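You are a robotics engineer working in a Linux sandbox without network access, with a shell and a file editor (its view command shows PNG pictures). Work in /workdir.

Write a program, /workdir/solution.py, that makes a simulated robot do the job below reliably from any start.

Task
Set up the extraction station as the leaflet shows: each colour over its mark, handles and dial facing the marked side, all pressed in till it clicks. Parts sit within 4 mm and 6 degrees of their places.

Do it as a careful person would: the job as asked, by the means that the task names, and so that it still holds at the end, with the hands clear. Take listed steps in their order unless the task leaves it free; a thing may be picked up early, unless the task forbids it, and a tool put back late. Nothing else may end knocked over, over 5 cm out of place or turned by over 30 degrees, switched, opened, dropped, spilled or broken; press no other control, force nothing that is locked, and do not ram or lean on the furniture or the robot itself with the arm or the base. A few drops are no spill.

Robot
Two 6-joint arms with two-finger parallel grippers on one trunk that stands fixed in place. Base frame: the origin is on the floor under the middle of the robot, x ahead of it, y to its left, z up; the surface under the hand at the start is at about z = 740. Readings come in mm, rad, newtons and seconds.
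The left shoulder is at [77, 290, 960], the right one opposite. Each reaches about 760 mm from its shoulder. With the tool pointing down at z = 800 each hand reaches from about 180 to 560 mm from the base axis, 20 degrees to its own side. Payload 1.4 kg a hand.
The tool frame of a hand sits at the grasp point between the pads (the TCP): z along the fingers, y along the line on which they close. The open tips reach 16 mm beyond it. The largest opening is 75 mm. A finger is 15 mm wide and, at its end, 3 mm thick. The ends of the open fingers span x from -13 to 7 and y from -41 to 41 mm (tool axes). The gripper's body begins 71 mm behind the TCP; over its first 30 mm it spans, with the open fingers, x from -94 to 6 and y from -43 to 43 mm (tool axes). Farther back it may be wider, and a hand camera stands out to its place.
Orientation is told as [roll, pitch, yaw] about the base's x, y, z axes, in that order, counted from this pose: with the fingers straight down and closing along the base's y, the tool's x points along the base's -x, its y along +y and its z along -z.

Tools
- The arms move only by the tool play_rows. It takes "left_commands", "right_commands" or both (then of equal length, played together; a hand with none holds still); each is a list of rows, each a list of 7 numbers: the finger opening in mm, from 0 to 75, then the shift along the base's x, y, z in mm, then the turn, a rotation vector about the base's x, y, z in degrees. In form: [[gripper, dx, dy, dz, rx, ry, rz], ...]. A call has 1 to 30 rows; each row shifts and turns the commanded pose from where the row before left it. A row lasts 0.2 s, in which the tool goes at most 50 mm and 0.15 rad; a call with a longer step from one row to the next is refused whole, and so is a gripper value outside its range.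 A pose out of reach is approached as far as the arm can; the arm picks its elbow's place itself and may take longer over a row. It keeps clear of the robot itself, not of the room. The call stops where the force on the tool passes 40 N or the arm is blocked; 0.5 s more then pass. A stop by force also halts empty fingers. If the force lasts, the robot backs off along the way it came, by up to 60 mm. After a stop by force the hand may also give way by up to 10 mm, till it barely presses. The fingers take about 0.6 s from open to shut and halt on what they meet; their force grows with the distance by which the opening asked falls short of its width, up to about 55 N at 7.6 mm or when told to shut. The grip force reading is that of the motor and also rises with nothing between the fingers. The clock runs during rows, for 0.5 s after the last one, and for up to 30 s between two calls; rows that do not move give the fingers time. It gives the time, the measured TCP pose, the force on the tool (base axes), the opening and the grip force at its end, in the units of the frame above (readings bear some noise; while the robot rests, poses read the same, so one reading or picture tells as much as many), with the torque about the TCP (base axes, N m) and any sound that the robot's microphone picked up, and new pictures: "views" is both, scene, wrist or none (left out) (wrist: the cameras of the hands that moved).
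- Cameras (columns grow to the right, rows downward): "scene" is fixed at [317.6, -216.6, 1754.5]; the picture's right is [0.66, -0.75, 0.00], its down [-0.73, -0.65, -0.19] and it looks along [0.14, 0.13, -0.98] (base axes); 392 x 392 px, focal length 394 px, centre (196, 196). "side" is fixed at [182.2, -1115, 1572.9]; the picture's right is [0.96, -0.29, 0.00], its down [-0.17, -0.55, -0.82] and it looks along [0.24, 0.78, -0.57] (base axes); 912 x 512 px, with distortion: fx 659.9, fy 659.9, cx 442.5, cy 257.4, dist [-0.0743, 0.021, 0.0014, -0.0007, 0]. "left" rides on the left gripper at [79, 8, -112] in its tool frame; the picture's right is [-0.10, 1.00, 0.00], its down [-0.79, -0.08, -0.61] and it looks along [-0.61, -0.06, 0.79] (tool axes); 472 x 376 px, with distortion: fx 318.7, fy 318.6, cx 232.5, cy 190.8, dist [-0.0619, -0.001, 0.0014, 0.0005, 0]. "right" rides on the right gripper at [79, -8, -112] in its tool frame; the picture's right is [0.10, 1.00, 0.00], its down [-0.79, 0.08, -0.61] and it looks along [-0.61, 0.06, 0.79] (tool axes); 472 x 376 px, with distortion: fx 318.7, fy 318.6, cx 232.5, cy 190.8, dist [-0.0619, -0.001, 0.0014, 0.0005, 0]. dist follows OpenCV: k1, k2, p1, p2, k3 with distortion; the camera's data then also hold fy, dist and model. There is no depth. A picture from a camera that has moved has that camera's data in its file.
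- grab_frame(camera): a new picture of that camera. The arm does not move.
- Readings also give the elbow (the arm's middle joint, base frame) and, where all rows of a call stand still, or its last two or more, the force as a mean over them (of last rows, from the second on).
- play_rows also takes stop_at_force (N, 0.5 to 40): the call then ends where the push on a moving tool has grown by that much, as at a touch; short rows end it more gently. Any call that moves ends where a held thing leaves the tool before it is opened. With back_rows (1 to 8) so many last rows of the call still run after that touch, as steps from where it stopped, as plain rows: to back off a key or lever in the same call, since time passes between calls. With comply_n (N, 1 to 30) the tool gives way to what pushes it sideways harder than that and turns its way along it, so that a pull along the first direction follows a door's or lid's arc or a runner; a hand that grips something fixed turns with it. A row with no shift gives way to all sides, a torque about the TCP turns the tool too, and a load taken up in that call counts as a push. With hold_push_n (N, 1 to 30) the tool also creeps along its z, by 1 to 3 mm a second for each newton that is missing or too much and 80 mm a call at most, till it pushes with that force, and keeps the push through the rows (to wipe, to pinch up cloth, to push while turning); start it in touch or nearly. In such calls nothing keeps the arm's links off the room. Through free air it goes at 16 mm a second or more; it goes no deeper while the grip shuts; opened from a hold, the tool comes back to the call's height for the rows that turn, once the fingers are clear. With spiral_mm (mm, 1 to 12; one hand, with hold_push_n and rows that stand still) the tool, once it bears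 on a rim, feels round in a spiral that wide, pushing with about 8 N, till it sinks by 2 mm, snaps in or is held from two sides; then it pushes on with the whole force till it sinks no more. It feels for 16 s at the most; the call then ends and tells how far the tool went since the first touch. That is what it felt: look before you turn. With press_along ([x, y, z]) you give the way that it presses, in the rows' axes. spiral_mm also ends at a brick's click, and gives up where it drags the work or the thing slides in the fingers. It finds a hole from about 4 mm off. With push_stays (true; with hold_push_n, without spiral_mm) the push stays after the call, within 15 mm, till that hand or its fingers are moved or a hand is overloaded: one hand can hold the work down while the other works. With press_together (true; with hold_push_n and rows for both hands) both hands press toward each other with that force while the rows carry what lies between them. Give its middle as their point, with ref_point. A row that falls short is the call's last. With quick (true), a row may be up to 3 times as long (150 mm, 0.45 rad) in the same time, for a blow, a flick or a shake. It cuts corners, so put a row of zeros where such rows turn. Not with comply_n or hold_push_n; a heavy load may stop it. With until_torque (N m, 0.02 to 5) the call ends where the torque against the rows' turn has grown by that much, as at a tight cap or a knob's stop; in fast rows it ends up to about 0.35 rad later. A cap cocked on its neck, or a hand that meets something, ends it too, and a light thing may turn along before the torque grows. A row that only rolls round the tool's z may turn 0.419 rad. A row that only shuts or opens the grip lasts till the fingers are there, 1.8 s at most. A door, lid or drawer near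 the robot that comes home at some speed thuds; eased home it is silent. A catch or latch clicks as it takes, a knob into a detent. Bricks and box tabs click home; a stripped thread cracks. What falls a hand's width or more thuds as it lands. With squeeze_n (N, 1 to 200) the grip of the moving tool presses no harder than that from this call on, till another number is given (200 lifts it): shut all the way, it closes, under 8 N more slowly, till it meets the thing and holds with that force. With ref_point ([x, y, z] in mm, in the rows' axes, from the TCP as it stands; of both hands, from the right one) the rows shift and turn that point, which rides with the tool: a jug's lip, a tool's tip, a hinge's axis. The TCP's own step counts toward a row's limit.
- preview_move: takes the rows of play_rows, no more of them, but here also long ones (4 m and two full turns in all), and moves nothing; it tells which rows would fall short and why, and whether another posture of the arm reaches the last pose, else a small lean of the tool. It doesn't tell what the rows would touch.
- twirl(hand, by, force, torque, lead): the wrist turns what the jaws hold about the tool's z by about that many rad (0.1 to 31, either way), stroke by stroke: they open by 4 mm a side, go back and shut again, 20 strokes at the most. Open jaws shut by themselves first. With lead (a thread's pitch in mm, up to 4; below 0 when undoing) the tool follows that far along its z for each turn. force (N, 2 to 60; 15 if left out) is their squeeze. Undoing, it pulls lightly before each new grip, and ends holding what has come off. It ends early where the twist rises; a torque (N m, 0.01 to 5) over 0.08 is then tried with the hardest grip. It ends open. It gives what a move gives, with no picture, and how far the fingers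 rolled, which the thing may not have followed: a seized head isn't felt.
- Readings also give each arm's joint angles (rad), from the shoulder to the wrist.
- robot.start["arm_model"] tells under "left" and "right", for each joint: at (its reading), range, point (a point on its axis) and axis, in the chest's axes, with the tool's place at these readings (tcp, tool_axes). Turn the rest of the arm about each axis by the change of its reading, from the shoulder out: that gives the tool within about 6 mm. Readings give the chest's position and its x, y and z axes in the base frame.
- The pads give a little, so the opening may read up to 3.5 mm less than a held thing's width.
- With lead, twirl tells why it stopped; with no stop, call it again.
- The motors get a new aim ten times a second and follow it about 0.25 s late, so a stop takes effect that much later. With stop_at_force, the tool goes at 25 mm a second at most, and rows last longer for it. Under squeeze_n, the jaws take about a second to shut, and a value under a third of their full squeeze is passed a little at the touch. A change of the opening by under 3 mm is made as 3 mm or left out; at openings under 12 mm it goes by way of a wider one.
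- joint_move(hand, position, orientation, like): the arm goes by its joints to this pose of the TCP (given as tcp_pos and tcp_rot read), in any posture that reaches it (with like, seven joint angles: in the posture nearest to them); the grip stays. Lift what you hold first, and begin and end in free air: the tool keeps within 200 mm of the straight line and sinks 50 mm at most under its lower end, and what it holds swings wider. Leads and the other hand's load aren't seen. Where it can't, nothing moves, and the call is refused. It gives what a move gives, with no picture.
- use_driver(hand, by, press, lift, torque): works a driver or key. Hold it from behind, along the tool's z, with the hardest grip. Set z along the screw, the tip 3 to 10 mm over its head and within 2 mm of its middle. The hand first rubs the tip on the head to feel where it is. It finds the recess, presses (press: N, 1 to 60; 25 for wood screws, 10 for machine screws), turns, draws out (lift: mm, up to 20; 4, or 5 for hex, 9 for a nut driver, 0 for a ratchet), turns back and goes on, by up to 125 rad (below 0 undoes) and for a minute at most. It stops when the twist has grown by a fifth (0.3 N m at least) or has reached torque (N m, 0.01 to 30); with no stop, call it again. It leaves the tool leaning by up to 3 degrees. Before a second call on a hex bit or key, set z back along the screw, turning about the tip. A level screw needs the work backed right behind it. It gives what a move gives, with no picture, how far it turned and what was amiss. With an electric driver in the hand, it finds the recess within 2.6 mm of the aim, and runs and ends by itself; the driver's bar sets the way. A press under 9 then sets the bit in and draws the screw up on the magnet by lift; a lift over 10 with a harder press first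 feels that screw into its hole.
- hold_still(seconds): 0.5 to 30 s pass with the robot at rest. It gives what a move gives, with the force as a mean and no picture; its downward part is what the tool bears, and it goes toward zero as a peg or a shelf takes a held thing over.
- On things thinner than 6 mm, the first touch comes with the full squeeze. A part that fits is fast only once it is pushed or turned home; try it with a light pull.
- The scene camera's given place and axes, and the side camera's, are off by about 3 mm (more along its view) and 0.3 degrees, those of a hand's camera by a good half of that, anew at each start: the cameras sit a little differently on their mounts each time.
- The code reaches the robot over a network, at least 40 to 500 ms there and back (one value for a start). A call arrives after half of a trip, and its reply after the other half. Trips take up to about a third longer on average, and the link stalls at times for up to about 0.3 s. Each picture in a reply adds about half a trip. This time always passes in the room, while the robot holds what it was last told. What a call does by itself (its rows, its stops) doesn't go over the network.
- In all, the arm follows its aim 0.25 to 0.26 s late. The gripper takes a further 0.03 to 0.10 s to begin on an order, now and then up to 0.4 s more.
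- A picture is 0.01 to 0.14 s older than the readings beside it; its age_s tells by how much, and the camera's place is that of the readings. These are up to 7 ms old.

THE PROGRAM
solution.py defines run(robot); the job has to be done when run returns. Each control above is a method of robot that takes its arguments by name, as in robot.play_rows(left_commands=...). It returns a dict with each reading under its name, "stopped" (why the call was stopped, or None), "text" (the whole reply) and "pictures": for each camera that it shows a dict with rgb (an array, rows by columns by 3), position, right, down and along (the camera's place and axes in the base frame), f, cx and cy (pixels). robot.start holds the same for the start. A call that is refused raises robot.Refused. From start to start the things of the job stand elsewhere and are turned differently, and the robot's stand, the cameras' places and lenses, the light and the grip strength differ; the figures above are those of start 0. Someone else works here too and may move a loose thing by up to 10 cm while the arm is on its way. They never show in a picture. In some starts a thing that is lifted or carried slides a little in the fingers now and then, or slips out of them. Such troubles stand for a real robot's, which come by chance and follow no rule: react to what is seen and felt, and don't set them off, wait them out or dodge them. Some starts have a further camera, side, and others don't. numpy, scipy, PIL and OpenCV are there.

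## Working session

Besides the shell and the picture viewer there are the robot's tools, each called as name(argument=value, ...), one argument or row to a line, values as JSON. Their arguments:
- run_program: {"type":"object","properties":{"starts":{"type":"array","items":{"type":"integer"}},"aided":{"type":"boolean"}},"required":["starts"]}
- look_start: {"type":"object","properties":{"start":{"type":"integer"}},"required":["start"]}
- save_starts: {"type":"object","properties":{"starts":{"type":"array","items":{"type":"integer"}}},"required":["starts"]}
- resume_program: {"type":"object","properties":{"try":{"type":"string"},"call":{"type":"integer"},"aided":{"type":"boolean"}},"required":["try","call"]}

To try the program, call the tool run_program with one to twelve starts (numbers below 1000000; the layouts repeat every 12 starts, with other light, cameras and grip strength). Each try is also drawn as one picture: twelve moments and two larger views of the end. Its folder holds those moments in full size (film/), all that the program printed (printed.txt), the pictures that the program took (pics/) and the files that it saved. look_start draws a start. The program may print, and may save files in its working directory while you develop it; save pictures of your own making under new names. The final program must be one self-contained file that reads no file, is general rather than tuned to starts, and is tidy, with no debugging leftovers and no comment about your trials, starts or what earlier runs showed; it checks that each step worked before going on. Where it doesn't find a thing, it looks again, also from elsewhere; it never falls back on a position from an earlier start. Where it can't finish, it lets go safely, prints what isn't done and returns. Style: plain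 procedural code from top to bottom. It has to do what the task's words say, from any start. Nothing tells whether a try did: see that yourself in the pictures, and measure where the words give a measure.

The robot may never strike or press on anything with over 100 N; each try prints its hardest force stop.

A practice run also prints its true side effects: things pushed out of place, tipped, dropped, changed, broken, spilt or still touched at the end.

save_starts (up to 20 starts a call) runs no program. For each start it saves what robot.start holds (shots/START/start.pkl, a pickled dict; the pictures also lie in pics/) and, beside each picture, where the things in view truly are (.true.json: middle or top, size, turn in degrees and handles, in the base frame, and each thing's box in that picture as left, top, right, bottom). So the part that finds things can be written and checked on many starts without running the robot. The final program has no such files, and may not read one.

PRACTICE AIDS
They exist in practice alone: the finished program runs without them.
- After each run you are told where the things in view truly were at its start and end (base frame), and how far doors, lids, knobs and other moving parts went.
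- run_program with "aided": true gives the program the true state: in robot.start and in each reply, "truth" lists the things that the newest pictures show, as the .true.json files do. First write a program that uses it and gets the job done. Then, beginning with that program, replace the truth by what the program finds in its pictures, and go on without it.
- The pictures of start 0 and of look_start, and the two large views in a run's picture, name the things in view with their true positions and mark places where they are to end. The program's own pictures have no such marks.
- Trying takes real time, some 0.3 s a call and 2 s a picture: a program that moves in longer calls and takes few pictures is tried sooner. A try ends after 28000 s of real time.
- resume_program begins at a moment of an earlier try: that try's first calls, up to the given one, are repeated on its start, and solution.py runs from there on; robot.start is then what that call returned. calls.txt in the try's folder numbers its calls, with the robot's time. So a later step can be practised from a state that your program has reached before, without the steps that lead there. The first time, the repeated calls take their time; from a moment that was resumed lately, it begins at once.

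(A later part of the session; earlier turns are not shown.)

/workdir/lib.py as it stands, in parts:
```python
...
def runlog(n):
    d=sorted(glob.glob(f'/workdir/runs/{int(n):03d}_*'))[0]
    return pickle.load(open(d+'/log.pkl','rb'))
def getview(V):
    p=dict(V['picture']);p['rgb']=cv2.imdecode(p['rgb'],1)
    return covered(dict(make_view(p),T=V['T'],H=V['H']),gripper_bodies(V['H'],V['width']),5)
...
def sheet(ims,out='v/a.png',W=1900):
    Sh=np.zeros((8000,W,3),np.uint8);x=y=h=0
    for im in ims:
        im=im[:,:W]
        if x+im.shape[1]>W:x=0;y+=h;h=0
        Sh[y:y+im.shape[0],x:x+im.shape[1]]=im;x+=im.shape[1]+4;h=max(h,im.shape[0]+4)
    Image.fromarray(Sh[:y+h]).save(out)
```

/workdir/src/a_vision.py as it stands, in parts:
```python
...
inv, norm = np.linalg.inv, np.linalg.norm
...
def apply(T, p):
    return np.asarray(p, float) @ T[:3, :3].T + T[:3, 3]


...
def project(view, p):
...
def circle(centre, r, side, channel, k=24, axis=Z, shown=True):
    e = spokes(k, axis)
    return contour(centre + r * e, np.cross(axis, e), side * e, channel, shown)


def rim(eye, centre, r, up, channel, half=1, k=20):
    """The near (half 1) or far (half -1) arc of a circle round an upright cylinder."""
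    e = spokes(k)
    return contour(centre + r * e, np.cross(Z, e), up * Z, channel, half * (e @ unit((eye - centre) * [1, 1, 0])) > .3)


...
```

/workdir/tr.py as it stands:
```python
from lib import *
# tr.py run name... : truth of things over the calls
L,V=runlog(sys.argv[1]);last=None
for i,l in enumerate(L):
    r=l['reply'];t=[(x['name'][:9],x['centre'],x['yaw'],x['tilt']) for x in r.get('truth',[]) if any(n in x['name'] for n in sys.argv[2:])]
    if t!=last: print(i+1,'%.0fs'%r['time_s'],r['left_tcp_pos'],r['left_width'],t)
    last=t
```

View /workdir/v/a.png

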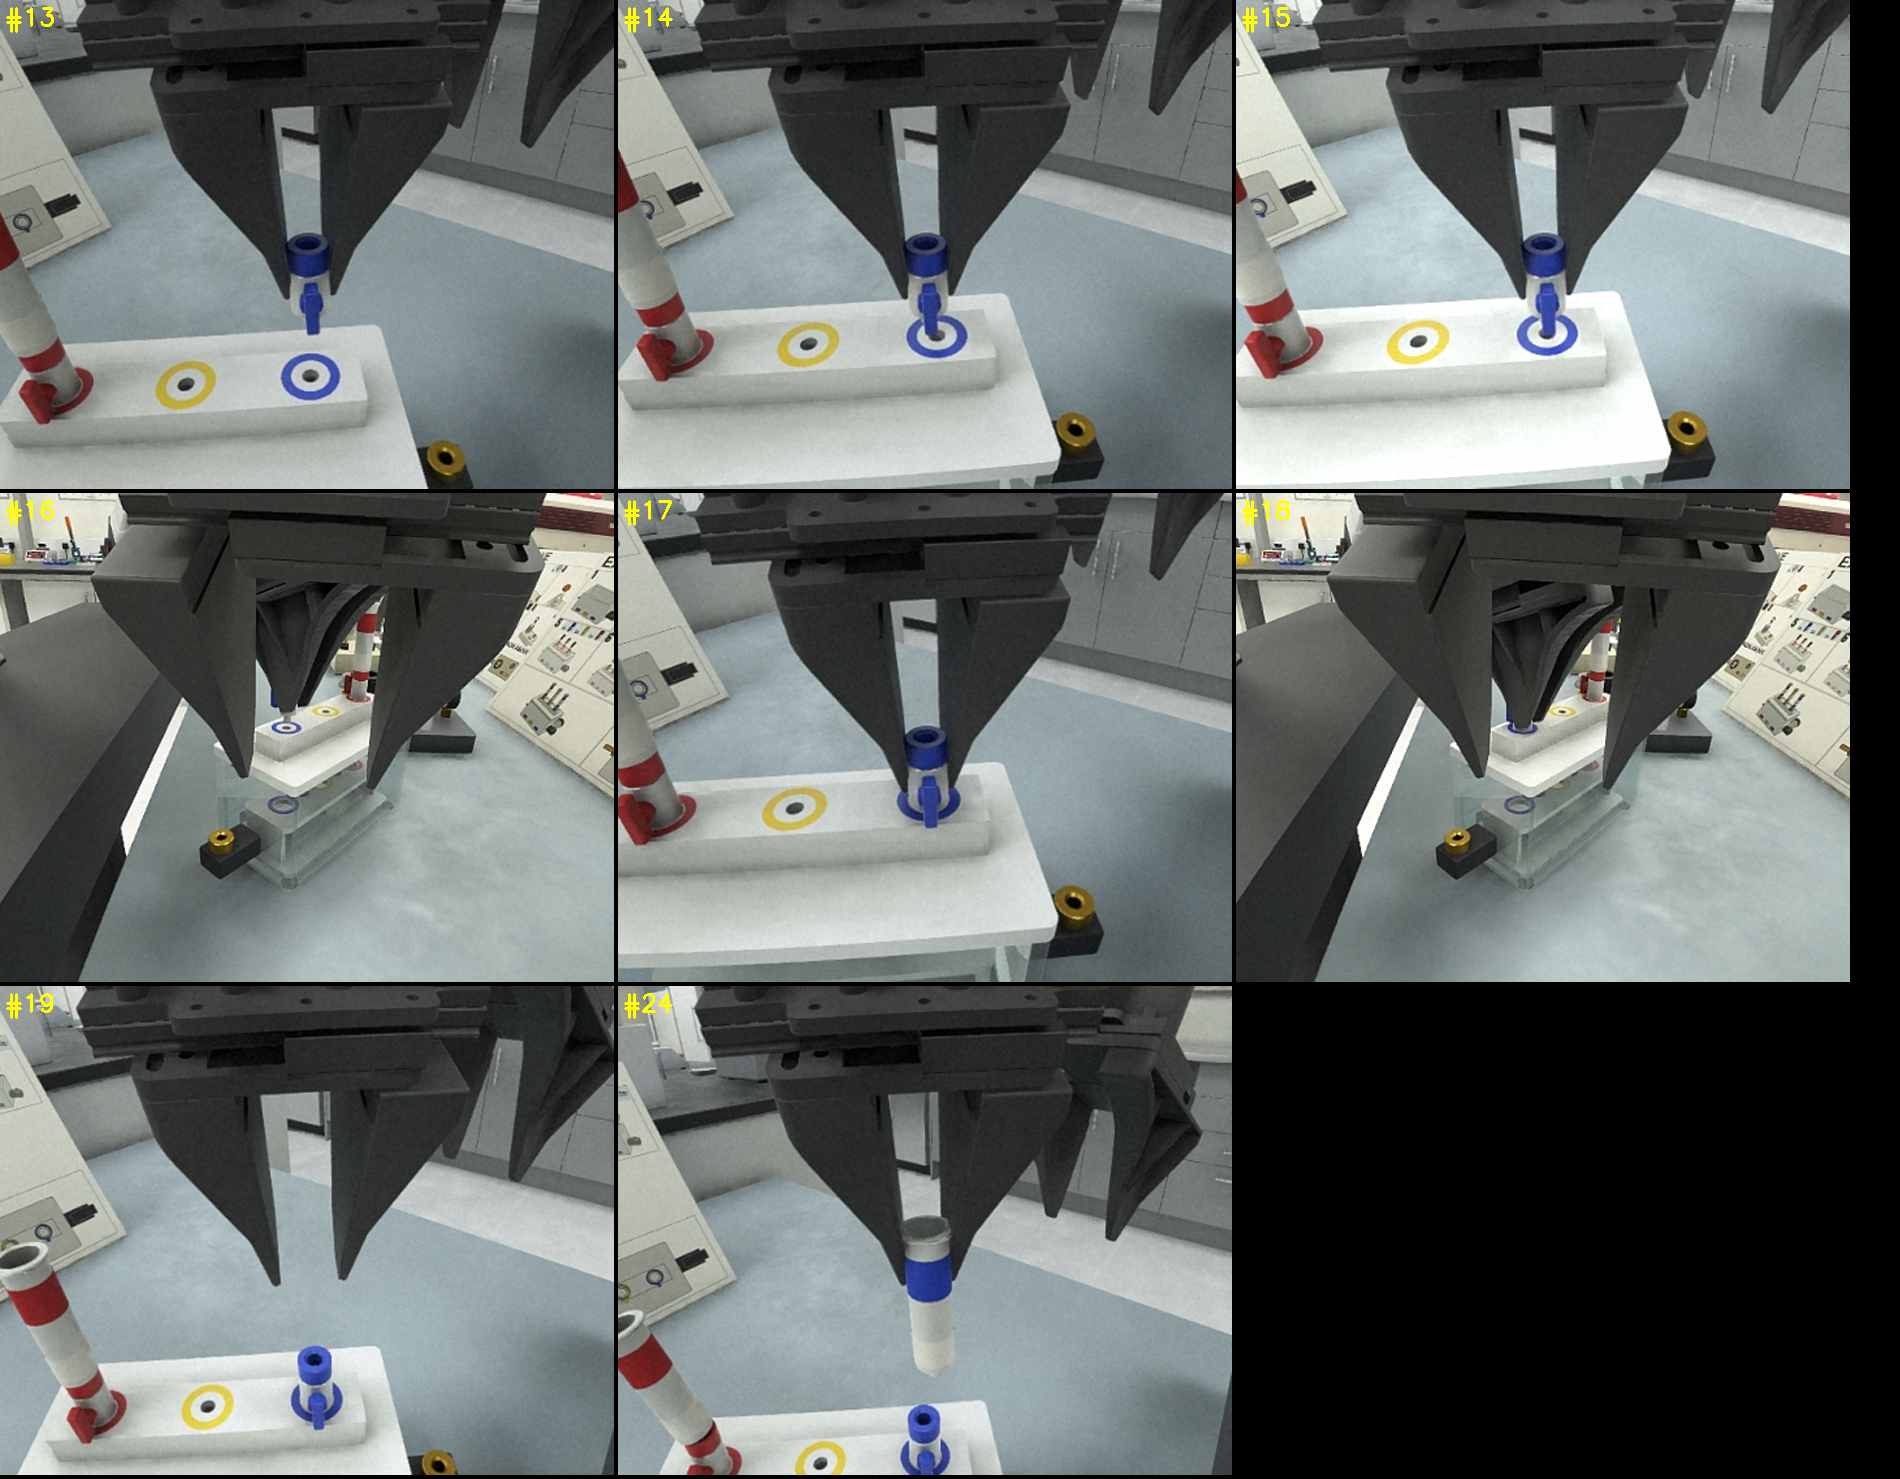

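```bash
cd /workdir
cat > t2.py <<'E'
from lib import *
L,V=runlog(13);ims=[]
for i in (24,3,2):
    v=getview(V[i]);name,T,*_=V[i]['fits'][0]
    s=7;im=cv2.resize(v['rgb'],None,fx=s,fy=s,interpolation=cv2.INTER_CUBIC)
    eye=apply(inv(T),v['T'][:3,3])
    for z,r in ((0,2.5),(4,2.5),(8,3),(12,7.5),(22,7.6),(42.3,7.8),(57.9,7.8),(63.5,9.3),(66,9.3)):
        for a in project(v,apply(T,rim(eye,z*Z,r,1,0,1,30)[:,:3])):
            cv2.circle(im,tuple(np.round((a+.5)*s-.5).astype(int)),1,(0,255,0),-1)
    ims.append(np.ascontiguousarray(im[::-1,::-1][170*s:320*s,200*s:285*s]))
sheet(ims)
E
OMP_NUM_THREADS=1 python3 t2.py
```

```text
(no output)
```

View /workdir/v/a.png

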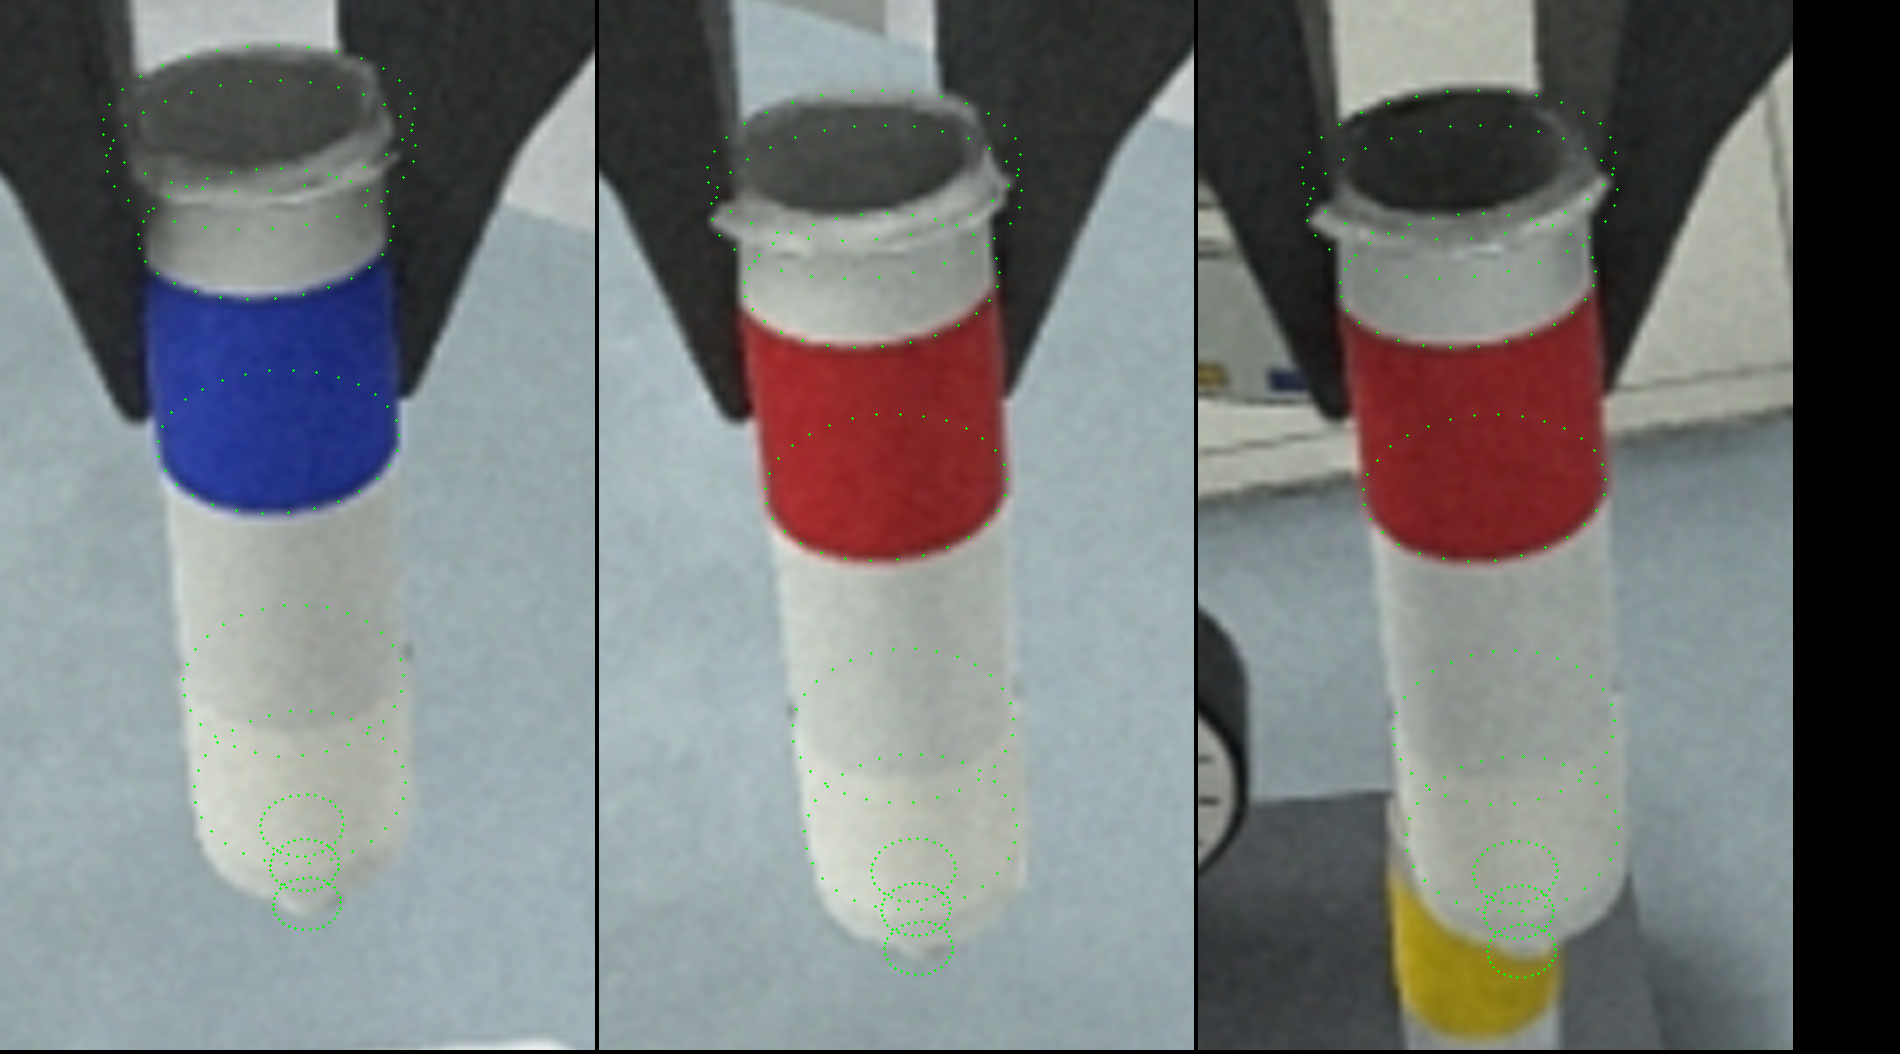

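save_starts(
  starts=[100,113,126,139,152,165,178,191],
)

```text
shots/100: start.pkl, pics/000_scene.true.json, pics/000_right.true.json, pics/000_left.true.json, pics/000_side.true.json
shots/113: start.pkl, pics/000_scene.true.json, pics/000_right.true.json, pics/000_left.true.json, pics/000_side.true.json
shots/126: start.pkl, pics/000_scene.true.json, pics/000_right.true.json, pics/000_left.true.json, pics/000_side.true.json
shots/139: start.pkl, pics/000_scene.true.json, pics/000_right.true.json, pics/000_left.true.json, pics/000_side.true.json
shots/152: start.pkl, pics/000_scene.true.json, pics/000_right.true.json, pics/000_left.true.json, pics/000_side.true.json
shots/165: start.pkl, pics/000_scene.true.json, pics/000_right.true.json, pics/000_left.true.json, pics/000_side.true.json
shots/178: start.pkl, pics/000_scene.true.json, pics/000_right.true.json, pics/000_left.true.json, pics/000_side.true.json
shots/191: start.pkl, pics/000_scene.true.json, pics/000_right.true.json, pics/000_left.true.json, pics/000_side.true.json
```

```bash
cd /workdir && cat mont.py; ls shots shots/100 shots/100/pics
```

```text
import sys,glob
from PIL import Image,ImageDraw
def mont(fs,out,cols=4,s=1,rot=True):
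    ims=[Image.open(f).convert('RGB') for f in fs]
    w,h=int(472*s),int(376*s)
    W=Image.new('RGB',(cols*w,((len(ims)+cols-1)//cols)*h))
    for j,(f,im) in enumerate(zip(fs,ims)):
        if rot and ('left' in f or 'right' in f): im=im.rotate(180)
        im=im.resize((w,h),Image.LANCZOS)
        ImageDraw.Draw(im).text((3,3),f.split('/')[-1],fill=(255,255,0))
        W.paste(im,((j%cols)*w,(j//cols)*h))
    W.save(out)
if __name__=='__main__':
    mont(sys.argv[4:],sys.argv[1],int(sys.argv[2]),float(sys.argv[3]))
shots:
0
1
10
100
11
113
126
139
152
165
178
191
2
3
4
5
6
7
8
9

shots/100:
pics
start.pkl

shots/100/pics:
000_left.json
000_left.png
000_left.true.json
000_right.json
000_right.png
000_right.true.json
000_scene.json
000_scene.png
000_scene.true.json
000_side.json
000_side.png
000_side.true.json
```

```bash
cd /workdir && python3 mont.py v/a.png 5 0.8 $(for i in 0 1 2 3 4 5 6 7 8 9 10 11 100 113 126 139 152 165 178 191; do echo shots/$i/pics/000_left.png; done)
```

```text
(no output)
```

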